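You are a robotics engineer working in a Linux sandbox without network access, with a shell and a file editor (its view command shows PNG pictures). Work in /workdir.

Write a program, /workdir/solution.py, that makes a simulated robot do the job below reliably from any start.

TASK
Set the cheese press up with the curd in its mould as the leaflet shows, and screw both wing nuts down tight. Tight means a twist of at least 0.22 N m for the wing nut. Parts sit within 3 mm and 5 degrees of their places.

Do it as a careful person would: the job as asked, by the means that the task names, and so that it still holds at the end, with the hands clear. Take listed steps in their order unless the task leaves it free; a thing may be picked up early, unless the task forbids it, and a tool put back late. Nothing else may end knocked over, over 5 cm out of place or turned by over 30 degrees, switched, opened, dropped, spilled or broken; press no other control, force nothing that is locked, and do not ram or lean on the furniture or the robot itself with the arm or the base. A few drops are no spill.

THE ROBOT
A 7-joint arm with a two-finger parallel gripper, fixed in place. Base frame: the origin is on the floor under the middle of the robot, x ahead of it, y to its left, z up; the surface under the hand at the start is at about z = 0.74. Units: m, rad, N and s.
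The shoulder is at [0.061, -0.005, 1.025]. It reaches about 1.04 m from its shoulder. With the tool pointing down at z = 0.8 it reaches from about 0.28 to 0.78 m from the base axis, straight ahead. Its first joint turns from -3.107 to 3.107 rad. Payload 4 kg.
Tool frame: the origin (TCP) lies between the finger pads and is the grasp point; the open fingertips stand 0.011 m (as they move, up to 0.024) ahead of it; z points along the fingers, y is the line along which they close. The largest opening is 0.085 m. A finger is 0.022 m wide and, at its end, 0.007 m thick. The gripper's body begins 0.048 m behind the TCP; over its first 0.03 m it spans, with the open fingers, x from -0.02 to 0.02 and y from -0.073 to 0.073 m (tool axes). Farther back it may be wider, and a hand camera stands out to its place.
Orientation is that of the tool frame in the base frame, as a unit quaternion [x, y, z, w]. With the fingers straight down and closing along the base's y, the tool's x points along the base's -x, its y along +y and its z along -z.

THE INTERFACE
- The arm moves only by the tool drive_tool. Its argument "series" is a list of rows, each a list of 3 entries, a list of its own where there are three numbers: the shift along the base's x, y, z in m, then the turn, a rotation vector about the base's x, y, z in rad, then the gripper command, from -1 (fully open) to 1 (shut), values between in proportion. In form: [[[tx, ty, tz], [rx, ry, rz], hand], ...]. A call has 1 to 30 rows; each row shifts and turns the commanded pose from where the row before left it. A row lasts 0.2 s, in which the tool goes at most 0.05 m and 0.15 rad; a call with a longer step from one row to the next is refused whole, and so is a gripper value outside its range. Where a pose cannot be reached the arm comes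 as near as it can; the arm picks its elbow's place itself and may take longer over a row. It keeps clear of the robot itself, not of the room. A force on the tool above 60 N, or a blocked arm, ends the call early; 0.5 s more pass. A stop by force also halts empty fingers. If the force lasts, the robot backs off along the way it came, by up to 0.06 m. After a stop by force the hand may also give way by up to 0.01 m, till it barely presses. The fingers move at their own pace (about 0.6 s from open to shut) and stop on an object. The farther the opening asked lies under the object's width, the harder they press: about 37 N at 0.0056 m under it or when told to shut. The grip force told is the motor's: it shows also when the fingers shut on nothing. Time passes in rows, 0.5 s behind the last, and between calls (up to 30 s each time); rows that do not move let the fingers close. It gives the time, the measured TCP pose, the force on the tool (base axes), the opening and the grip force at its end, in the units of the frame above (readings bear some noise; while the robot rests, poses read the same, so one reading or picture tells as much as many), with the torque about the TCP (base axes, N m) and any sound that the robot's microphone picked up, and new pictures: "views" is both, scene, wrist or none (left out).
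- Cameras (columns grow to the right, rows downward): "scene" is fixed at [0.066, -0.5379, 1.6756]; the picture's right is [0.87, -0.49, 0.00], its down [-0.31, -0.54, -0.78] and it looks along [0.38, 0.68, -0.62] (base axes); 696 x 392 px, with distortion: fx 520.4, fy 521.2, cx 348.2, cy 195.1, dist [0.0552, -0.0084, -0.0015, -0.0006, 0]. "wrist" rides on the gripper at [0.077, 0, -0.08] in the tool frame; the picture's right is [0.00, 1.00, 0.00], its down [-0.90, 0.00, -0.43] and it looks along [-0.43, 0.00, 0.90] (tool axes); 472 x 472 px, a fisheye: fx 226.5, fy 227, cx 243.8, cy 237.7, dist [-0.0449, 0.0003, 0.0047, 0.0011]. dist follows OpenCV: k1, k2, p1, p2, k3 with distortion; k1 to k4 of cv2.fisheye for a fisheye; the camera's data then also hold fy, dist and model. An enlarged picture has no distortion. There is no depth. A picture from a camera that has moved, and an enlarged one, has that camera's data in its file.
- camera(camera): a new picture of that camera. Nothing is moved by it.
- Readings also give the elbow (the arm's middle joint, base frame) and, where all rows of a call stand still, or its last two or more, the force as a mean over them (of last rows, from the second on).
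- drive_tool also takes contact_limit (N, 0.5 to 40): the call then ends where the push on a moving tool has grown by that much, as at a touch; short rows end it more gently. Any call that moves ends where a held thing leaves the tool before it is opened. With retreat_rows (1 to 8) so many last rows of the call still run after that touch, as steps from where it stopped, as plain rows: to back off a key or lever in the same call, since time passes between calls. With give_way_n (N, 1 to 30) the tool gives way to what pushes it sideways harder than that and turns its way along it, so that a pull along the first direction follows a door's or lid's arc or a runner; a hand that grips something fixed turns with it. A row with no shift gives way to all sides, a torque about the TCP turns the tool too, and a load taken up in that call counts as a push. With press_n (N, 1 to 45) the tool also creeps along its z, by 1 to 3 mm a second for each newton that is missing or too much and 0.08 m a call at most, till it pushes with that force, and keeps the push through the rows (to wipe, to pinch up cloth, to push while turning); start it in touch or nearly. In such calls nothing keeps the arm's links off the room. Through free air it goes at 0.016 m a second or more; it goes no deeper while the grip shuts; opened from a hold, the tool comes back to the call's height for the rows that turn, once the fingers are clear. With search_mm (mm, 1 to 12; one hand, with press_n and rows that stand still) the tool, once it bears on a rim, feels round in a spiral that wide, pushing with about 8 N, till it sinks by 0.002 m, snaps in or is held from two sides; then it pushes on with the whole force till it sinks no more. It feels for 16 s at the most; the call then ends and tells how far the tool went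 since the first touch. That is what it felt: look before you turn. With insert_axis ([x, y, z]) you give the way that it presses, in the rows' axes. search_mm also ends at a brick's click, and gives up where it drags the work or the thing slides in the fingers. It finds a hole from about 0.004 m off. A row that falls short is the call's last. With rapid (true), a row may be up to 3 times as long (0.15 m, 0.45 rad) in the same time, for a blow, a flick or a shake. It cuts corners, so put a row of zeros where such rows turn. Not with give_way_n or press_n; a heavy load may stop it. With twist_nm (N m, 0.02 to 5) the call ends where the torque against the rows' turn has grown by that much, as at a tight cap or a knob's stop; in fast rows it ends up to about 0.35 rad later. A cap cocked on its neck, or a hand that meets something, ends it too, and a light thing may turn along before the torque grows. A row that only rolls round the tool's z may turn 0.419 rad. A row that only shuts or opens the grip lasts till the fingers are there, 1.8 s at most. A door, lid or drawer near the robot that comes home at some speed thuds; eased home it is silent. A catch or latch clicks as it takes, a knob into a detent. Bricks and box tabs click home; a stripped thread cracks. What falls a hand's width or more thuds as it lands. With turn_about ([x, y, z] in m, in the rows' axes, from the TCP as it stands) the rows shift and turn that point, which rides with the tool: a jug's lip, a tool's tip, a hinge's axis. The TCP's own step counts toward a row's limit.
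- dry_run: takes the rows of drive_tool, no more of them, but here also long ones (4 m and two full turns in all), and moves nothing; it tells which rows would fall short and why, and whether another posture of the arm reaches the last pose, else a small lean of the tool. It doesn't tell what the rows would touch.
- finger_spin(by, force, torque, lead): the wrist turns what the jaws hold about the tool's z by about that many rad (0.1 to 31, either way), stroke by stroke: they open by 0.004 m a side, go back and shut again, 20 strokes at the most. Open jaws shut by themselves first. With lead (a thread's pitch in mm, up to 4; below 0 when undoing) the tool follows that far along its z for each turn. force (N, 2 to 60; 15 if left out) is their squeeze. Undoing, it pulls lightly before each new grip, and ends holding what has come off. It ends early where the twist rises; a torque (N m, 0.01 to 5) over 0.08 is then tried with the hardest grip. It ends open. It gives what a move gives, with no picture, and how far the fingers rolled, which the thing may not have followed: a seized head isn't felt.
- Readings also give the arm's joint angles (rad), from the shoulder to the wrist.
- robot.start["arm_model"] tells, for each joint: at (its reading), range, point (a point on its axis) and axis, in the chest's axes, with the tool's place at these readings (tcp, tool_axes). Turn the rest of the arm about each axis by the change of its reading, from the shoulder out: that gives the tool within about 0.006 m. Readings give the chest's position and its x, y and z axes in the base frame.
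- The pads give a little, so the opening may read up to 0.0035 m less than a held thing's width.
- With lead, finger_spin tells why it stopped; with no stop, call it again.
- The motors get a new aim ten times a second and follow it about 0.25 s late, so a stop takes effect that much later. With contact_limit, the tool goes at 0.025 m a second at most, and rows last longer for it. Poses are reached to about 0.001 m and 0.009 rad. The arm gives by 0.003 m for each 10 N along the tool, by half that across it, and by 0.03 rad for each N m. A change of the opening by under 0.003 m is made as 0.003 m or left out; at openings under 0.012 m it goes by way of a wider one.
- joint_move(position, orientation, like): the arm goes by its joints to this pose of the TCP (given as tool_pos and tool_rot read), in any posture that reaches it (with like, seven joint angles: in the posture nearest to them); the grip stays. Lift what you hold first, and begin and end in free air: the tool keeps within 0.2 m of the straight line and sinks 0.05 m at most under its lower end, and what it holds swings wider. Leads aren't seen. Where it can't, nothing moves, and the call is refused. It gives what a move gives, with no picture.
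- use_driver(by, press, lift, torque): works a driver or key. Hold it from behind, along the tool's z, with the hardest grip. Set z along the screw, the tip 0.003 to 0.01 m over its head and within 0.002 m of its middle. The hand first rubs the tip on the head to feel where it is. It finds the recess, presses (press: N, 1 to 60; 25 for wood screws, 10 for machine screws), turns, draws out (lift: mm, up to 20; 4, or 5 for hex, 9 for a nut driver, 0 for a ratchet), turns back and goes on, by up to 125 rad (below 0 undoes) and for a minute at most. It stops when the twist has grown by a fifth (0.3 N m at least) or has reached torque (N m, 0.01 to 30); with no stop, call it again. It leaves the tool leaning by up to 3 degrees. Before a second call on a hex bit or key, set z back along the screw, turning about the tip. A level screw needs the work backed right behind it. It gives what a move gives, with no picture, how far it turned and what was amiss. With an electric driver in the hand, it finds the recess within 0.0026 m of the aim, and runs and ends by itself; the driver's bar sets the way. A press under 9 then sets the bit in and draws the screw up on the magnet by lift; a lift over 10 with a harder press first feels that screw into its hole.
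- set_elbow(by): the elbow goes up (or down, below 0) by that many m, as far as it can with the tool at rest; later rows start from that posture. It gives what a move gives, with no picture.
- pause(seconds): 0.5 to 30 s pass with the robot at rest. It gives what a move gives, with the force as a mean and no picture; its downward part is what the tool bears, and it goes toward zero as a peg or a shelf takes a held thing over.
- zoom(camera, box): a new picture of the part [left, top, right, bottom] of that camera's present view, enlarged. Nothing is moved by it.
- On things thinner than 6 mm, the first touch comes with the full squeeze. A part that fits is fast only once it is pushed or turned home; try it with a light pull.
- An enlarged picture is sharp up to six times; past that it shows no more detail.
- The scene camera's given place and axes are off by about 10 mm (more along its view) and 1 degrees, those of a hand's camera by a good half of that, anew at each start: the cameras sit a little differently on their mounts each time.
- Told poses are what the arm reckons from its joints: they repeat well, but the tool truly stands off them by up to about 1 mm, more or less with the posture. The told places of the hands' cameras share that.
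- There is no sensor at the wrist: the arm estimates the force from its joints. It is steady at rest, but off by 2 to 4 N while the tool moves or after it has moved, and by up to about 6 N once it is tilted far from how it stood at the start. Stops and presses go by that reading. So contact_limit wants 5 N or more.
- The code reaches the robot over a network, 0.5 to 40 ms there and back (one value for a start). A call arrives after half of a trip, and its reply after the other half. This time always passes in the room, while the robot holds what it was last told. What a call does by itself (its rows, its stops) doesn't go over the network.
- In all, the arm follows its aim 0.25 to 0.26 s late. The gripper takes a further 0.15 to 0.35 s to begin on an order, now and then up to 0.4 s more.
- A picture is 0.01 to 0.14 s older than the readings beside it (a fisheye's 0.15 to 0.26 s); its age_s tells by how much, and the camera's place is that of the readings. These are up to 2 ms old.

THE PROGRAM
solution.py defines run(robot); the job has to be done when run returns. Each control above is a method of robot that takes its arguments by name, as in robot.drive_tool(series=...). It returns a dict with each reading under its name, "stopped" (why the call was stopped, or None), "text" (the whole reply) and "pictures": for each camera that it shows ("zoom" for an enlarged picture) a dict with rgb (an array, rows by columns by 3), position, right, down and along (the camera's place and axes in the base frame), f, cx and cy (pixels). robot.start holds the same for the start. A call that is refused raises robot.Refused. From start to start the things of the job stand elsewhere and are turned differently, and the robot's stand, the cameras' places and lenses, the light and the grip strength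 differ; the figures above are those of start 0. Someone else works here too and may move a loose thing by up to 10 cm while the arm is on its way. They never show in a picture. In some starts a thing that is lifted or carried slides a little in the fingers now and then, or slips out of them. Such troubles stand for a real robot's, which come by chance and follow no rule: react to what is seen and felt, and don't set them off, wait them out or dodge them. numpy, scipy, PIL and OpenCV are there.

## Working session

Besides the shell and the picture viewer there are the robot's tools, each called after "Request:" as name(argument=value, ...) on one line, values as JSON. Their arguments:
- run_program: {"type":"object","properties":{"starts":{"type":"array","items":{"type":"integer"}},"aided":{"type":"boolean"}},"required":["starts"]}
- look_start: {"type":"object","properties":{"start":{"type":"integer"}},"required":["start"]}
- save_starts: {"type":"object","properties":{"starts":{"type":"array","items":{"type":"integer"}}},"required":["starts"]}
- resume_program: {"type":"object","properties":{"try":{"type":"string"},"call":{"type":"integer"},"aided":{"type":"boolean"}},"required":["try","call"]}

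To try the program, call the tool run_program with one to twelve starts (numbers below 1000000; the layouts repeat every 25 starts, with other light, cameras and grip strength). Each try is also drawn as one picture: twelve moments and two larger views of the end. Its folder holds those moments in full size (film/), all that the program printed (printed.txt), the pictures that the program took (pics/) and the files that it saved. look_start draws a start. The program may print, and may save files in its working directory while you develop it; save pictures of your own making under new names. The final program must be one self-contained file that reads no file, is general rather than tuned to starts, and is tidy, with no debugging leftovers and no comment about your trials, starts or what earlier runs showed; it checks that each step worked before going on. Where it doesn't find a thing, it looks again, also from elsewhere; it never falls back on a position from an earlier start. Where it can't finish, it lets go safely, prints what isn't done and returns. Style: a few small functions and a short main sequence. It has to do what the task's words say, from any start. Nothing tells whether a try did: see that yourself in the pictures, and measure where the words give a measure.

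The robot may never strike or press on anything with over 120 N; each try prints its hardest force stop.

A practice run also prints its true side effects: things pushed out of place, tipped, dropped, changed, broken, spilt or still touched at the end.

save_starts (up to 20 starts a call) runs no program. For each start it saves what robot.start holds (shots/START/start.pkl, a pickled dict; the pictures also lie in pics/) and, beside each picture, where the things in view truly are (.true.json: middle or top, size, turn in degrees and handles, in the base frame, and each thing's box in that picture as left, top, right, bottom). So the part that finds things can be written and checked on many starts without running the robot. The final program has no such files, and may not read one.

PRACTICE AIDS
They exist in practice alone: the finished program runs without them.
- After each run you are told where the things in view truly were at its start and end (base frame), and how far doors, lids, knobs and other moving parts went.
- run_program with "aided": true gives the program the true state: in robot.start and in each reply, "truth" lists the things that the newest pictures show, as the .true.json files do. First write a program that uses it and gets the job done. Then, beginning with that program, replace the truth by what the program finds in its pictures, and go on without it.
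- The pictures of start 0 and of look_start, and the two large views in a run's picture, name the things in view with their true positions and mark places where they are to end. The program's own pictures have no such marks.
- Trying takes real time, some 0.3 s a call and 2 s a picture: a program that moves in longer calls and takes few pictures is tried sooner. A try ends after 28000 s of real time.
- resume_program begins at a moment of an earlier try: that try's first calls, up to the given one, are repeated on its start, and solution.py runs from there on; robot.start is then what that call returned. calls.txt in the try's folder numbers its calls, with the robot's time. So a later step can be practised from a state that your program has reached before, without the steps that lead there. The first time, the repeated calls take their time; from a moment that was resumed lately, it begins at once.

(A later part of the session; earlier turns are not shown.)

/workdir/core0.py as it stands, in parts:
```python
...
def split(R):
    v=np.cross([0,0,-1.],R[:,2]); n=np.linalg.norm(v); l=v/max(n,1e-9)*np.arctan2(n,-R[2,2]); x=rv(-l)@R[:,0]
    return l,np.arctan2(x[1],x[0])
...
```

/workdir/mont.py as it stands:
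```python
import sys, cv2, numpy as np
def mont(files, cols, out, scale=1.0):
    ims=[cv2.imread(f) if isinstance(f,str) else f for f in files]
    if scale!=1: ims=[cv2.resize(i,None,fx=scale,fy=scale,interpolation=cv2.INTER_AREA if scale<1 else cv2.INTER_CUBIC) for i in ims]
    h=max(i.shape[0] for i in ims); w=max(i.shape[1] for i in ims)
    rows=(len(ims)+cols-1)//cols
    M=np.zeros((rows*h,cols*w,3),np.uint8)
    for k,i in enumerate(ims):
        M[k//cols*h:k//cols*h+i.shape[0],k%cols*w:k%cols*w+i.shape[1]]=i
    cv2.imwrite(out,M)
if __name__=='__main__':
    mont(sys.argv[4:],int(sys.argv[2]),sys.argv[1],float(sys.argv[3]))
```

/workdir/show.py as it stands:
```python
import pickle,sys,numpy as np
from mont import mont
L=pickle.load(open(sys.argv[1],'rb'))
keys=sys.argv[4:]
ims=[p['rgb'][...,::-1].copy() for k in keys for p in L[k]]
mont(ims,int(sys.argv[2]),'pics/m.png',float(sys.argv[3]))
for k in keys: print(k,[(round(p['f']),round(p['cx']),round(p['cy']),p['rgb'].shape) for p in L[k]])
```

Request:
run_program(starts=[26,27,28,29,30,31,32,33,35,36,37], aided=true)

```text
start 26: the program ran to its end; ended at 39 s after 36 calls; force stops 0; side effects: none; picture: runs/015_start26/film.png
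truly, at the start (base frame, m): press base middle [0.637, 0.363, 0.816], turned 63.0 degrees; whey dish middle [0.66, 0.55, 0.751], turned -90.0 degrees; cheese mould middle [0.539, 0.525, 0.77], turned -83.0 degrees; curd middle [0.67, 0.656, 0.759], turned 80.0 degrees; follower disc middle [0.659, 0.133, 0.758], turned 127.0 degrees; pusher block middle [0.584, 0.18, 0.758], turned -98.0 degrees; press bar middle [0.432, 0.361, 0.749], turned -117.0 degrees; thick washer middle [0.496, 0.132, 0.744], turned -12.0 degrees; thick washer middle [0.384, 0.215, 0.744], turned -92.0 degrees; wing nut middle [0.474, 0.224, 0.748], turned 165.0 degrees; wing nut middle [0.427, 0.103, 0.748], turned -147.0 degrees; curd board middle [0.433, 0.55, 0.744], turned 90.0 degrees
truly, at the end (base frame, m): press base middle [0.637, 0.363, 0.816], turned 63.0 degrees; whey dish middle [0.66, 0.55, 0.751], turned -90.0 degrees; cheese mould middle [0.539, 0.525, 0.77], turned -83.0 degrees; follower disc middle [0.659, 0.133, 0.758], turned 127.0 degrees; pusher block middle [0.584, 0.18, 0.758], turned -98.0 degrees; press bar middle [0.432, 0.361, 0.749], turned -117.0 degrees; thick washer middle [0.496, 0.132, 0.744], turned -12.0 degrees; thick washer middle [0.384, 0.215, 0.744], turned -92.0 degrees; wing nut middle [0.474, 0.224, 0.748], turned 165.0 degrees; wing nut middle [0.427, 0.103, 0.748], turned -147.0 degrees; curd board middle [0.433, 0.55, 0.744], turned 90.0 degrees; tea towel middle [0.569, -0.057, 0.76], its own corners [[0.41, -0.069, 0.741], [0.56, -0.119, 0.741], [0.665, 0.028, 0.741], [0.613, -0.011, 0.768]], 20% lying open; cheese press leaflet middle [0.851, 0.371, 0.873], turned -90.0 degrees
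[ 0.2 -0.3 -0.1] [0.7 1.1 0.1] [-0.1 -0.6 -0.5] [-0.4 -0.7  0.6] [-0.3  0.7  0.6] [ 0.1 -0.7 -0.3] [ 0.9 -0.3 -0.5] [-0.9  1.2  1. ] [-0.4  0.  -0.9] [ 0.  -0.6 -0.4] [-0.7  0.8  0.3] [0.7 1.3 0.4] [ 0.1 -0.7 -0.1] [-0.6  0.3  0. ] [ 1.   0.  -0.1] [-0.9  0.5  0. ] [ 1.  -0.8  0.1] [-0.5  0.6  0.1] [-0.3  0.2  0.2]

start 27: the program ran to its end; ended at 37 s after 36 calls; force stops 0; side effects: none; picture: runs/015_start27/film.png
truly, at the start (base frame, m): press base middle [0.578, 0.336, 0.816], turned -172.0 degrees; whey dish middle [0.547, 0.526, 0.751], turned -21.0 degrees; cheese mould middle [0.543, 0.647, 0.77], turned -71.0 degrees; curd middle [0.367, 0.524, 0.764], turned 9.0 degrees; follower disc middle [0.435, 0.301, 0.758], turned 0.0 degrees; pusher block middle [0.454, 0.21, 0.758], turned 90.0 degrees; press bar middle [0.351, 0.32, 0.749], turned 75.0 degrees; thick washer middle [0.426, 0.387, 0.744], turned 177.0 degrees; thick washer middle [0.597, 0.153, 0.744], turned 46.0 degrees; wing nut middle [0.597, 0.216, 0.748], turned -62.0 degrees; wing nut middle [0.679, 0.126, 0.748], turned -125.0 degrees; tea towel middle [0.52, -0.057, 0.76], its own corners [[0.36, -0.069, 0.741], [0.51, -0.119, 0.741], [0.615, 0.028, 0.741], [0.563, -0.011, 0.768]], 20% lying open; curd board middle [0.396, 0.476, 0.744], turned 84.0 degrees
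truly, at the end (base frame, m): press base middle [0.578, 0.336, 0.816], turned -172.0 degrees; whey dish middle [0.547, 0.526, 0.751], turned -21.0 degrees; cheese mould middle [0.543, 0.647, 0.77], turned -71.0 degrees; curd middle [0.367, 0.524, 0.764], turned 9.0 degrees; follower disc middle [0.435, 0.301, 0.758], turned 0.0 degrees; pusher block middle [0.454, 0.21, 0.758], turned 90.0 degrees; press bar middle [0.351, 0.32, 0.749], turned 75.0 degrees; thick washer middle [0.426, 0.387, 0.744], turned 177.0 degrees; thick washer middle [0.597, 0.153, 0.744], turned 46.0 degrees; wing nut middle [0.597, 0.216, 0.748], turned -62.0 degrees; wing nut middle [0.679, 0.126, 0.748], turned -125.0 degrees; curd board middle [0.396, 0.476, 0.744], turned 84.0 degrees; cheese press leaflet middle [0.799, 0.407, 0.873], turned -91.0 degrees; tea towel middle [0.52, -0.057, 0.76], its own corners [[0.36, -0.069, 0.741], [0.51, -0.119, 0.741], [0.615, 0.028, 0.741], [0.563, -0.011, 0.768]], 20% lying open
[ 0.4 -0.6 -0.5] [-0.7 -1.2 -0.2] [ 1.1  1.3 -0.7] [-1.2 -0.5  0.4] [ 1.7 -0.5  0.1] [-0.9 -0.   0.1] [-0.6  0.9 -0.2] [ 1.2  0.7 -0.4] [-1.2  0.6  1. ] [ 0.6 -0.5  0.1] [-0.2 -0.3 -0.1] [-1.1  0.2  0.2] [-0.2 -0.8  0.1] [ 0.3  0.  -0.4] [-0.1  0.6  0.3] [ 0.2 -0.2 -0.1] [0.1 0.3 0.1] [ 0.3 -0.2  0.1] [-0.1  0.5  0. ]

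start 28: the program ran to its end; ended at 39 s after 36 calls; force stops 0; side effects: none; picture: runs/015_start28/film.png
truly, at the start (base frame, m): press base middle [0.538, 0.272, 0.816], turned -95.0 degrees; whey dish middle [0.723, 0.544, 0.751], turned 171.0 degrees; cheese mould middle [0.527, 0.546, 0.77], turned 35.0 degrees; curd middle [0.408, 0.247, 0.759], turned -4.0 degrees; follower disc middle [0.602, 0.125, 0.758], turned -12.0 degrees; pusher block middle [0.498, 0.098, 0.758], turned -154.0 degrees; press bar middle [0.347, 0.247, 0.749], turned 92.0 degrees; thick washer middle [0.654, 0.195, 0.744], turned -173.0 degrees; thick washer middle [0.446, 0.023, 0.744], turned 180.0 degrees; wing nut middle [0.414, 0.16, 0.748], turned -100.0 degrees; wing nut middle [0.542, 0.03, 0.748], turned -133.0 degrees; curd board middle [0.383, 0.45, 0.744], turned 90.0 degrees
truly, at the end (base frame, m): press base middle [0.538, 0.272, 0.816], turned -95.0 degrees; whey dish middle [0.723, 0.544, 0.751], turned 171.0 degrees; cheese mould middle [0.527, 0.546, 0.77], turned 35.0 degrees; curd middle [0.408, 0.247, 0.759], turned -4.0 degrees; follower disc middle [0.602, 0.125, 0.758], turned -12.0 degrees; pusher block middle [0.498, 0.098, 0.758], turned -154.0 degrees; press bar middle [0.347, 0.247, 0.749], turned 92.0 degrees; thick washer middle [0.654, 0.195, 0.744], turned -173.0 degrees; thick washer middle [0.446, 0.023, 0.744], turned 180.0 degrees; wing nut middle [0.414, 0.16, 0.748], turned -100.0 degrees; wing nut middle [0.542, 0.03, 0.748], turned -133.0 degrees; cheese press leaflet middle [0.786, 0.239, 0.873], turned -90.0 degrees; curd board middle [0.383, 0.45, 0.744], turned 90.0 degrees
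[-0.4 -0.2 -1.4] [0.2 0.6 0.1] [-0.2 -0.1  0.5] [-0.7 -1.1 -0.7] [0.3 1.1 0.8] [ 0.  -0.7 -0.3] [0.7 0.8 0. ] [-0.4 -0.7  0. ] [-0.4  0.1  0.3] [0.2 0.3 0.6] [-0.2 -0.4 -0.3] [-0.4  0.9  0.8] [-0.1 -0.9 -0.3] [ 0.1  0.2 -0.4] [-0.3  0.6  0.3] [ 0.5 -0.5 -0.7] [-0.4  0.6  0.2] [ 0.1 -0.3  0.4] [ 0.5 -0.2 -0.8]

start 29: the program ran to its end; ended at 40 s after 37 calls; force stops 0; side effects: none; picture: runs/015_start29/film.png
truly, at the start (base frame, m): press base middle [0.579, 0.312, 0.816], turned -69.0 degrees; whey dish middle [0.632, 0.601, 0.751], turned -8.0 degrees; cheese mould middle [0.544, 0.476, 0.77], turned 163.0 degrees; curd middle [0.474, 0.595, 0.759], turned 136.0 degrees; follower disc middle [0.689, 0.074, 0.758], turned -88.0 degrees; pusher block middle [0.711, 0.341, 0.758], turned 78.0 degrees; press bar middle [0.442, 0.281, 0.749], turned 98.0 degrees; thick washer middle [0.574, 0.1, 0.744], turned 103.0 degrees; thick washer middle [0.391, 0.151, 0.744], turned -32.0 degrees; wing nut middle [0.504, 0.132, 0.748], turned -24.0 degrees; wing nut middle [0.403, 0.076, 0.748], turned -104.0 degrees; tea towel middle [0.57, -0.107, 0.76], its own corners [[0.41, -0.119, 0.741], [0.56, -0.169, 0.741], [0.665, -0.022, 0.741], [0.613, -0.061, 0.768]], 20% lying open; blue mailer left inner wall middle [0.509, -0.303, 0.741], turned to -0.0 degrees (shut 90.0, open 0.0); blue mailer left wall top middle [0.509, -0.338, 0.741], turned to -0.0 degrees (shut 90.0, open 0.0); fudge box middle [0.685, -0.295, 0.75], turned -2.0 degrees; blue mailer left outer wall middle [0.509, -0.374, 0.741], turned to -0.0 degrees (shut 90.0, open 0.0)
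truly, at the end (base frame, m): press base middle [0.579, 0.312, 0.816], turned -69.0 degrees; whey dish middle [0.632, 0.601, 0.751], turned -8.0 degrees; cheese mould middle [0.544, 0.476, 0.77], turned 163.0 degrees; curd middle [0.474, 0.595, 0.759], turned 136.0 degrees; follower disc middle [0.689, 0.074, 0.758], turned -88.0 degrees; pusher block middle [0.711, 0.341, 0.758], turned 78.0 degrees; press bar middle [0.442, 0.281, 0.749], turned 98.0 degrees; thick washer middle [0.574, 0.1, 0.744], turned 103.0 degrees; thick washer middle [0.391, 0.151, 0.744], turned -32.0 degrees; wing nut middle [0.504, 0.132, 0.748], turned -24.0 degrees; wing nut middle [0.403, 0.076, 0.748], turned -104.0 degrees; curd board middle [0.433, 0.5, 0.744], turned 90.0 degrees; cheese press leaflet middle [0.847, 0.33, 0.873], turned -90.0 degrees; tea towel middle [0.57, -0.107, 0.76], its own corners [[0.41, -0.119, 0.741], [0.56, -0.169, 0.741], [0.665, -0.022, 0.741], [0.613, -0.061, 0.768]], 20% lying open
truly, parts that move: blue mailer left inner wall turns from 90 (shut) to 0 (open) degrees: -0 at the start, -0 to -0 on the way, -0 at the end; blue mailer left wall top turns from 90 (shut) to 0 (open) degrees: -0 at the start, -0 to -0 on the way, -0 at the end; blue mailer left outer wall turns from 90 (shut) to 0 (open) degrees: -0 at the start, -0 to -0 on the way, -0 at the end
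[-0.6  0.7 -0.7] [ 0.2 -0.7  0. ] [0.2 1.1 0.1] [ 0.  -0.7  0.5] [-0.1  0.3 -0.3] [-0.6  0.5  0.3] [-0.5 -0.5  0.7] [ 0.8 -0.1 -0.6] [-0.2  0.6  0.3] [-0.3 -0.3  0.1] [ 0.2  0.2 -1.1] [-0.1 -0.2  1. ] [ 0.3 -0.4  0.5] [-0.5  0.2 -0.1] [0.7 0.4 0. ] [-0.  -0.3  0.2] [-0.4  0.4  0.1] [-0.1 -0.1  0.2] [ 0.1 -0.3 -0.8]

start 30: the program ran to its end; ended at 40 s after 36 calls; force stops 0; side effects: none; picture: runs/015_start30/film.png
truly, at the start (base frame, m): press base middle [0.553, 0.416, 0.816], turned -86.0 degrees; whey dish middle [0.594, 0.608, 0.751], turned -101.0 degrees; cheese mould middle [0.481, 0.621, 0.77], turned 95.0 degrees; curd middle [0.402, 0.345, 0.759], turned 0.0 degrees; follower disc middle [0.636, 0.208, 0.758], turned -91.0 degrees; pusher block middle [0.446, 0.181, 0.758], turned 60.0 degrees; press bar middle [0.47, 0.26, 0.749], turned -173.0 degrees; thick washer middle [0.419, 0.474, 0.744], turned -128.0 degrees; thick washer middle [0.609, 0.281, 0.744], turned 127.0 degrees; wing nut middle [0.368, 0.181, 0.748], turned 87.0 degrees; wing nut middle [0.406, 0.124, 0.748], turned 167.0 degrees
truly, at the end (base frame, m): press base middle [0.553, 0.416, 0.816], turned -86.0 degrees; whey dish middle [0.594, 0.608, 0.751], turned -101.0 degrees; cheese mould middle [0.481, 0.621, 0.77], turned 95.0 degrees; curd middle [0.402, 0.345, 0.759], turned 0.0 degrees; follower disc middle [0.636, 0.208, 0.758], turned -91.0 degrees; pusher block middle [0.446, 0.181, 0.758], turned 60.0 degrees; press bar middle [0.47, 0.26, 0.749], turned -173.0 degrees; thick washer middle [0.419, 0.474, 0.744], turned -128.0 degrees; thick washer middle [0.609, 0.281, 0.744], turned 127.0 degrees; wing nut middle [0.368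, 0.181, 0.748], turned 87.0 degrees; wing nut middle [0.406, 0.124, 0.748], turned 167.0 degrees; curd board middle [0.383, 0.6, 0.744], turned 90.0 degrees; cheese press leaflet middle [0.797, 0.43, 0.873], turned -90.0 degrees; tea towel middle [0.519, -0.007, 0.76], its own corners [[0.36, -0.019, 0.741], [0.51, -0.069, 0.741], [0.615, 0.078, 0.741], [0.563, 0.039, 0.768]], 20% lying open
[ 0.  -0.1  0.5] [-1.2  0.3  0.2] [-0.4 -0.2  1. ] [ 0.5  0.3 -1. ] [-0.2  0.   1. ] [-0.1  0.3 -1.2] [ 0.8 -0.2  0.3] [1.3 0.4 0. ] [-2.1  0.  -0.1] [ 0.4 -0.8  0.7] [-0.8  0.6 -0.9] [1.1 0.3 1.1] [-0.6 -0.5  0.3] [ 0.2  1.1 -0.1] [-0.  -0.2 -0.4] [ 0.8 -0.5  0.3] [-0.3  0.5  0.3] [-0.5 -0.3 -0.4] [ 0.3 -0.4 -0.5]

start 31: the program ran to its end; ended at 41 s after 36 calls; force stops 0; side effects: none; picture: runs/015_start31/film.png
truly, at the start (base frame, m): press base middle [0.558, 0.382, 0.816], turned 107.0 degrees; whey dish middle [0.606, 0.604, 0.751], turned 100.0 degrees; cheese mould middle [0.48, 0.562, 0.77], turned -99.0 degrees; curd middle [0.348, 0.541, 0.767], turned -94.0 degrees; follower disc middle [0.618, 0.197, 0.758], turned 86.0 degrees; pusher block middle [0.415, 0.138, 0.758], turned -146.0 degrees; press bar middle [0.413, 0.383, 0.749], turned 89.0 degrees; thick washer middle [0.519, 0.141, 0.744], turned -60.0 degrees; thick washer middle [0.758, 0.124, 0.744], turned 75.0 degrees; wing nut middle [0.34, 0.175, 0.748], turned -93.0 degrees; wing nut middle [0.348, 0.233, 0.748], turned -9.0 degrees; curd board middle [0.383, 0.55, 0.744], turned 90.0 degrees
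truly, at the end (base frame, m): press base middle [0.558, 0.382, 0.816], turned 107.0 degrees; whey dish middle [0.606, 0.604, 0.751], turned 100.0 degrees; cheese mould middle [0.48, 0.562, 0.77], turned -99.0 degrees; curd middle [0.348, 0.541, 0.767], turned -94.0 degrees; follower disc middle [0.618, 0.197, 0.758], turned 86.0 degrees; pusher block middle [0.415, 0.138, 0.758], turned -146.0 degrees; press bar middle [0.413, 0.383, 0.749], turned 89.0 degrees; thick washer middle [0.519, 0.141, 0.744], turned -60.0 degrees; thick washer middle [0.758, 0.124, 0.744], turned 75.0 degrees; wing nut middle [0.34, 0.175, 0.748], turned -93.0 degrees; wing nut middle [0.348, 0.233, 0.748], turned -9.0 degrees; curd board middle [0.383, 0.55, 0.744], turned 90.0 degrees; cheese press leaflet middle [0.797, 0.38, 0.873], turned -90.0 degrees; tea towel middle [0.519, -0.057, 0.76], its own corners [[0.36, -0.069, 0.741], [0.51, -0.119, 0.741], [0.615, 0.028, 0.741], [0.563, -0.011, 0.768]], 20% lying open
[0.4 0.8 0.7] [ 1.   0.3 -0.7] [-1.1 -1.   1.2] [ 0.6 -0.6  0.7] [-0.5  1.1 -1.5] [ 0.2 -0.2 -0.2] [0.8 0.3 1. ] [-1.3  0.2 -0.2] [ 0.2 -0.5 -0.9] [-0.4  0.9  0.4] [ 0.6 -0.2 -0.8] [-1.4  0.9  1.2] [ 0.5 -0.5  0.1] [-0.3 -0.  -0.9] [-0.2  0.1  0.3] [0.5 0.1 0.1] [-0.1 -0.4  0.1] [-0.2  0.8 -0.5] [ 0.4 -0.4  0.7]

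start 32: the program ran to its end; ended at 40 s after 36 calls; force stops 0; side effects: none; picture: runs/015_start32/film.png
truly, at the start (base frame, m): press base middle [0.585, 0.269, 0.816], turned -87.0 degrees; whey dish middle [0.595, 0.48, 0.751], turned -101.0 degrees; cheese mould middle [0.455, 0.545, 0.77], turned -12.0 degrees; curd middle [0.439, 0.459, 0.764], turned 48.0 degrees; follower disc middle [0.608, 0.076, 0.758], turned -169.0 degrees; pusher block middle [0.632, -0.007, 0.758], turned -140.0 degrees; press bar middle [0.398, 0.298, 0.749], turned -61.0 degrees; thick washer middle [0.433, 0.094, 0.744], turned -145.0 degrees; thick washer middle [0.454, 0.036, 0.744], turned -26.0 degrees; wing nut middle [0.495, 0.121, 0.748], turned -165.0 degrees; wing nut middle [0.535, 0.044, 0.748], turned -70.0 degrees; curd board middle [0.383, 0.45, 0.744], turned 90.0 degrees; cheese press leaflet middle [0.789, 0.268, 0.873], turned -89.0 degrees
truly, at the end (base frame, m): press base middle [0.585, 0.269, 0.816], turned -87.0 degrees; whey dish middle [0.595, 0.48, 0.751], turned -101.0 degrees; cheese mould middle [0.455, 0.545, 0.77], turned -12.0 degrees; curd middle [0.439, 0.459, 0.764], turned 48.0 degrees; follower disc middle [0.608, 0.076, 0.758], turned -169.0 degrees; pusher block middle [0.632, -0.007, 0.758], turned -140.0 degrees; press bar middle [0.398, 0.298, 0.749], turned -61.0 degrees; thick washer middle [0.433, 0.094, 0.744], turned -145.0 degrees; thick washer middle [0.454, 0.036, 0.744], turned -26.0 degrees; wing nut middle [0.495, 0.121, 0.748], turned -165.0 degrees; wing nut middle [0.535, 0.044, 0.748], turned -70.0 degrees; cheese press leaflet middle [0.789, 0.268, 0.873], turned -89.0 degrees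; curd board middle [0.383, 0.45, 0.744], turned 90.0 degrees
[ 0.3 -0.7 -0.5] [0.6 0.9 0.4] [ 0.2 -0.9 -0.5] [-0.5 -1.3 -0.2] [0.2 0.9 0.2] [ 0.8 -1.1  0.4] [-0.1  1.4 -0.3] [-1.2 -0.1  1.1] [ 0.7  0.2 -0.5] [-0.3  0.1 -0.1] [-0.2 -0.2 -0. ] [ 0.  -0.6  0.6] [-0.4 -0.4 -0.1] [ 0.6 -0.8 -0.3] [-0.1  0.8 -0.2] [ 0.5 -0.3  0. ] [0.2 0.3 0.3] [-0.9  0.2  0. ] [ 0.2 -0.4 -0.6]

start 33: the program ran to its end; ended at 37 s after 36 calls; force stops 0; side effects: none; picture: runs/015_start33/film.png
truly, at the start (base frame, m): press base middle [0.629, 0.418, 0.816], turned -90.0 degrees; whey dish middle [0.662, 0.644, 0.751], turned -176.0 degrees; cheese mould middle [0.479, 0.49, 0.77], turned -66.0 degrees; curd middle [0.469, 0.589, 0.767], turned -167.0 degrees; follower disc middle [0.647, 0.252, 0.758], turned -131.0 degrees; pusher block middle [0.488, 0.283, 0.758], turned -168.0 degrees; press bar middle [0.401, 0.429, 0.749], turned -88.0 degrees; thick washer middle [0.77, 0.165, 0.744], turned 17.0 degrees; thick washer middle [0.489, 0.342, 0.744], turned -102.0 degrees; wing nut middle [0.571, 0.263, 0.748], turned 83.0 degrees; wing nut middle [0.431, 0.223, 0.748], turned 9.0 degrees; tea towel middle [0.57, -0.007, 0.76], its own corners [[0.41, -0.019, 0.741], [0.56, -0.069, 0.741], [0.665, 0.078, 0.741], [0.613, 0.039, 0.768]], 20% lying open
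truly, at the end (base frame, m): press base middle [0.629, 0.418, 0.816], turned -90.0 degrees; whey dish middle [0.662, 0.644, 0.751], turned -176.0 degrees; cheese mould middle [0.479, 0.49, 0.77], turned -66.0 degrees; curd middle [0.469, 0.589, 0.767], turned -167.0 degrees; follower disc middle [0.647, 0.252, 0.758], turned -131.0 degrees; pusher block middle [0.488, 0.283, 0.758], turned -168.0 degrees; press bar middle [0.401, 0.429, 0.749], turned -88.0 degrees; thick washer middle [0.77, 0.165, 0.744], turned 17.0 degrees; thick washer middle [0.489, 0.342, 0.744], turned -102.0 degrees; wing nut middle [0.571, 0.263, 0.748], turned 83.0 degrees; wing nut middle [0.431, 0.223, 0.748], turned 9.0 degrees; tea towel middle [0.57, -0.007, 0.76], its own corners [[0.41, -0.019, 0.741], [0.56, -0.069, 0.741], [0.665, 0.078, 0.741], [0.613, 0.039, 0.768]], 20% lying open; curd board middle [0.446, 0.606, 0.744], turned 80.0 degrees; cheese press leaflet middle [0.847, 0.43, 0.873], turned -90.0 degrees
[ 0.3 -0.2 -0.2] [-0.4 -0.3 -0.3] [0.6 0.3 0.6] [-0.1  0.9 -0.6] [0.3 0.2 0.1] [-1.  -0.5 -0.5] [0.3 0.1 0.1] [0.6 0.3 0.3] [-1.2  0.9 -0.2] [ 0.9 -0.5 -0.1] [ 0.3 -0.6 -0.1] [-0.5  1.4  0.7] [ 0.1 -0.   0.2] [ 0.1 -0.3 -0.5] [ 0.2 -0.6 -0.7] [0.3 0.8 1.1] [-0.1 -0.7 -0.1] [-0.4  0.5  0. ] [-0.1  0.2 -0.1]

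start 35: the program ran to its end; ended at 39 s after 36 calls; force stops 0; side effects: none; picture: runs/015_start35/film.png
truly, at the start (base frame, m): press base middle [0.539, 0.27, 0.816], turned -91.0 degrees; whey dish middle [0.591, 0.49, 0.751], turned -98.0 degrees; cheese mould middle [0.476, 0.492, 0.77], turned -81.0 degrees; curd middle [0.338, 0.495, 0.763], turned 134.0 degrees; follower disc middle [0.59, 0.111, 0.758], turned 83.0 degrees; pusher block middle [0.625, 0.035, 0.758], turned -53.0 degrees; press bar middle [0.388, 0.258, 0.749], turned -90.0 degrees; thick washer middle [0.437, 0.361, 0.744], turned -17.0 degrees; thick washer middle [0.563, 0.022, 0.744], turned -10.0 degrees; wing nut middle [0.408, 0.051, 0.748], turned 88.0 degrees; wing nut middle [0.482, 0.111, 0.748], turned 65.0 degrees; tea towel middle [0.519, -0.157, 0.76], its own corners [[0.36, -0.169, 0.741], [0.51, -0.219, 0.741], [0.615, -0.072, 0.741], [0.563, -0.111, 0.768]], 20% lying open
truly, at the end (base frame, m): press base middle [0.539, 0.27, 0.816], turned -91.0 degrees; whey dish middle [0.591, 0.49, 0.751], turned -98.0 degrees; cheese mould middle [0.476, 0.492, 0.77], turned -81.0 degrees; curd middle [0.338, 0.495, 0.763], turned 134.0 degrees; follower disc middle [0.59, 0.111, 0.758], turned 83.0 degrees; pusher block middle [0.625, 0.035, 0.758], turned -53.0 degrees; press bar middle [0.388, 0.258, 0.749], turned -90.0 degrees; thick washer middle [0.437, 0.361, 0.744], turned -17.0 degrees; thick washer middle [0.563, 0.022, 0.744], turned -10.0 degrees; wing nut middle [0.408, 0.051, 0.748], turned 88.0 degrees; wing nut middle [0.482, 0.111, 0.748], turned 65.0 degrees; cheese press leaflet middle [0.778, 0.207, 0.873], turned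 -87.0 degrees; curd board middle [0.383, 0.45, 0.744], turned 90.0 degrees
[ 0.6 -1.1 -0.4] [-0.9  0.3  0.4] [ 1.  -0.9  0.4] [ 0.4  0.5 -1.4] out of reach[ 10.1 -16.6   0.8] [-0.2 -0.   0.4] [-0.  -0.4 -0.5] [-0.7  0.9  0.7] [ 0.1 -0.3 -0.1] [-0.   0.5 -0.3] [ 0.5 -0.4  0.2] [0.3 0.1 0.4] [-0.4 -0.5  0.4] [ 0.4  0.8 -0.5] [ 0.  -0.7  0.7] [-0.2  1.2 -0.5] [-0.3 -0.4 -0.3] [-0.1 -0.2  0. ] [-0.3  0.3 -0.2]

start 36: the program ran to its end; ended at 36 s after 36 calls; force stops 0; side effects: none; picture: runs/015_start36/film.png
truly, at the start (base frame, m): press base middle [0.576, 0.364, 0.816], turned -18.0 degrees; whey dish middle [0.61, 0.615, 0.751], turned -41.0 degrees; cheese mould middle [0.457, 0.581, 0.77], turned -88.0 degrees; curd middle [0.396, 0.44, 0.765], turned 41.0 degrees; follower disc middle [0.604, 0.106, 0.758], turned 95.0 degrees; pusher block middle [0.537, 0.137, 0.758], turned 98.0 degrees; press bar middle [0.392, 0.273, 0.749], turned -98.0 degrees; thick washer middle [0.522, 0.5, 0.744], turned -40.0 degrees; thick washer middle [0.469, 0.188, 0.744], turned 156.0 degrees; wing nut middle [0.667, 0.183, 0.748], turned -87.0 degrees; wing nut middle [0.381, 0.121, 0.748], turned -124.0 degrees; tea towel middle [0.519, -0.057, 0.76], its own corners [[0.36, -0.069, 0.741], [0.51, -0.119, 0.741], [0.615, 0.028, 0.741], [0.563, -0.011, 0.768]], 20% lying open; curd board middle [0.367, 0.484, 0.744], turned 89.0 degrees
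truly, at the end (base frame, m): press base middle [0.576, 0.364, 0.816], turned -18.0 degrees; whey dish middle [0.61, 0.615, 0.751], turned -41.0 degrees; cheese mould middle [0.457, 0.581, 0.77], turned -88.0 degrees; curd middle [0.396, 0.44, 0.765], turned 41.0 degrees; follower disc middle [0.604, 0.106, 0.758], turned 95.0 degrees; pusher block middle [0.537, 0.137, 0.758], turned 98.0 degrees; press bar middle [0.392, 0.273, 0.749], turned -98.0 degrees; thick washer middle [0.522, 0.5, 0.744], turned -40.0 degrees; thick washer middle [0.469, 0.188, 0.744], turned 156.0 degrees; wing nut middle [0.667, 0.183, 0.748], turned -87.0 degrees; wing nut middle [0.381, 0.121, 0.748], turned -124.0 degrees; curd board middle [0.367, 0.484, 0.744], turned 89.0 degrees; cheese press leaflet middle [0.797, 0.38, 0.873], turned -90.0 degrees; tea towel middle [0.519, -0.057, 0.76], its own corners [[0.36, -0.069, 0.741], [0.51, -0.119, 0.741], [0.615, 0.028, 0.741], [0.563, -0.011, 0.768]], 20% lying open
[0.5 0.4 0.8] [-0.3 -0.6 -0.3] [0.1 1.2 0.2] [-0.  -1.8 -0.4] [-0.4  0.8 -0.6] [ 0.3 -0.7  0.7] [-1.1  0.5 -0.4] [1.3 0.3 0.4] [-1.1 -0.   0.1] [ 0.3  0.1 -0.2] [ 0.1 -0.   0.1] [-0.8  0.6  0.7] [ 0.3 -0.6 -0.2] [-0.2  0.4  0.2] [-0.2  0.4  0.4] [ 0.6 -0.5 -0.9] [ 0.1 -0.5  0.1] [-0.4  0.2  0.1] [ 0.1  0.2 -0.2]

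start 37: the program ran to its end; ended at 38 s after 36 calls; force stops 0; side effects: none; picture: runs/015_start37/film.png
truly, at the start (base frame, m): press base middle [0.552, 0.41, 0.816], turned 168.0 degrees; whey dish middle [0.617, 0.569, 0.751], turned 6.0 degrees; cheese mould middle [0.491, 0.614, 0.77], turned -123.0 degrees; curd middle [0.335, 0.585, 0.763], turned 159.0 degrees; follower disc middle [0.586, 0.225, 0.758], turned -87.0 degrees; pusher block middle [0.361, 0.187, 0.758], turned 55.0 degrees; press bar middle [0.408, 0.36, 0.749], turned 85.0 degrees; thick washer middle [0.646, 0.234, 0.744], turned -26.0 degrees; thick washer middle [0.463, 0.194, 0.744], turned -40.0 degrees; wing nut middle [0.707, 0.139, 0.748], turned 11.0 degrees; wing nut middle [0.466, 0.119, 0.748], turned -138.0 degrees; curd board middle [0.383, 0.55, 0.744], turned 90.0 degrees
truly, at the end (base frame, m): press base middle [0.552, 0.41, 0.816], turned 168.0 degrees; whey dish middle [0.617, 0.569, 0.751], turned 6.0 degrees; cheese mould middle [0.491, 0.614, 0.77], turned -123.0 degrees; curd middle [0.335, 0.585, 0.763], turned 159.0 degrees; follower disc middle [0.586, 0.225, 0.758], turned -87.0 degrees; pusher block middle [0.361, 0.187, 0.758], turned 55.0 degrees; press bar middle [0.408, 0.36, 0.749], turned 85.0 degrees; thick washer middle [0.646, 0.234, 0.744], turned -26.0 degrees; thick washer middle [0.463, 0.194, 0.744], turned -40.0 degrees; wing nut middle [0.707, 0.139, 0.748], turned 11.0 degrees; wing nut middle [0.466, 0.119, 0.748], turned -138.0 degrees; curd board middle [0.383, 0.55, 0.744], turned 90.0 degrees; cheese press leaflet middle [0.793, 0.405, 0.873], turned -91.0 degrees; tea towel middle [0.52, -0.057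, 0.76], its own corners [[0.36, -0.069, 0.741], [0.51, -0.119, 0.741], [0.615, 0.028, 0.741], [0.563, -0.011, 0.768]], 20% lying open
[ 0.4  0.9 -1.2] [-0.4 -0.8  0.3] [0.2 0.7 0. ] [-0.3 -0.   0. ] [-0.3  0.6 -0.8] [ 0.5 -0.4  0.9] [-0.6  0.4  0. ] [ 2.1 -0.2 -0.8] [-1.7  0.3  0.4] [0.1 0.  0.3] [ 0.1 -0.6  0.1] [-0.4  0.9  0.7] [ 0.7  0.3 -0.5] [-0.7 -0.3  0.4] [ 0.9 -0.7 -0.8] [-0.2  0.6  0.7] [0.1 0.2 0.2] [-0.8 -0.4 -0.2] [ 0.3  0.1 -0.2]
```

```bash
cd /workdir && cat > t8.py <<'E'
import glob,re,numpy as np
E=[]
for f in sorted(glob.glob('runs/01[45]_*/printed.txt')):
    t=open(f).read()
    if 'reach' in t: continue
    E.append([[float(x) for x in m.split()] for m in re.findall(r'\[([-\d. ]+)\]',t)])
E=np.array(E); print(E.shape,E[:,:12].std(),E[:,13:].std())
for l in (1,2,3): print(l,(E[:,l:]*E[:,:-l]).mean()/(E**2).mean())
for th in (0,.3,.5,.7,.85,1):
    w=E.copy()
    for k in range(1,E.shape[1]): w[:,k]+=th*w[:,k-1]
    print(th,w[:,:12].std().round(3),w[:,13:].std().round(3))
E
python3 t8.py; mkdir -p data; for d in runs/014_* runs/015_*; do cp $d/data.pkl data/${d##*start}.pkl; done; python3 show.py data/27.pkl 4 0.85 survey base first wide
```

```text
(12, 19, 3) 0.6603207161802023 0.43171190795224085
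1 -0.468931475029036
2 0.02507511035348107
3 0.03885336109458654
0 0.66 0.432
0.3 0.595 0.382
0.5 0.575 0.361
0.7 0.584 0.361
0.85 0.635 0.434
1 0.852 1.029
survey [(428, 238, 324, (472, 472, 3)), (428, 238, 324, (472, 472, 3)), (428, 238, 324, (472, 472, 3)), (428, 238, 324, (472, 472, 3))]
base [(538, 237, 334, (472, 472, 3)), (563, 250, 337, (472, 472, 3)), (559, 225, 338, (472, 472, 3)), (607, 232, 340, (472, 472, 3))]
first [(314, 238, 335, (472, 472, 3))]
wide [(110, 236, 236, (472, 472, 3)), (110, 236, 236, (472, 472, 3)), (110, 236, 236, (472, 472, 3)), (110, 236, 236, (472, 472, 3))]
```

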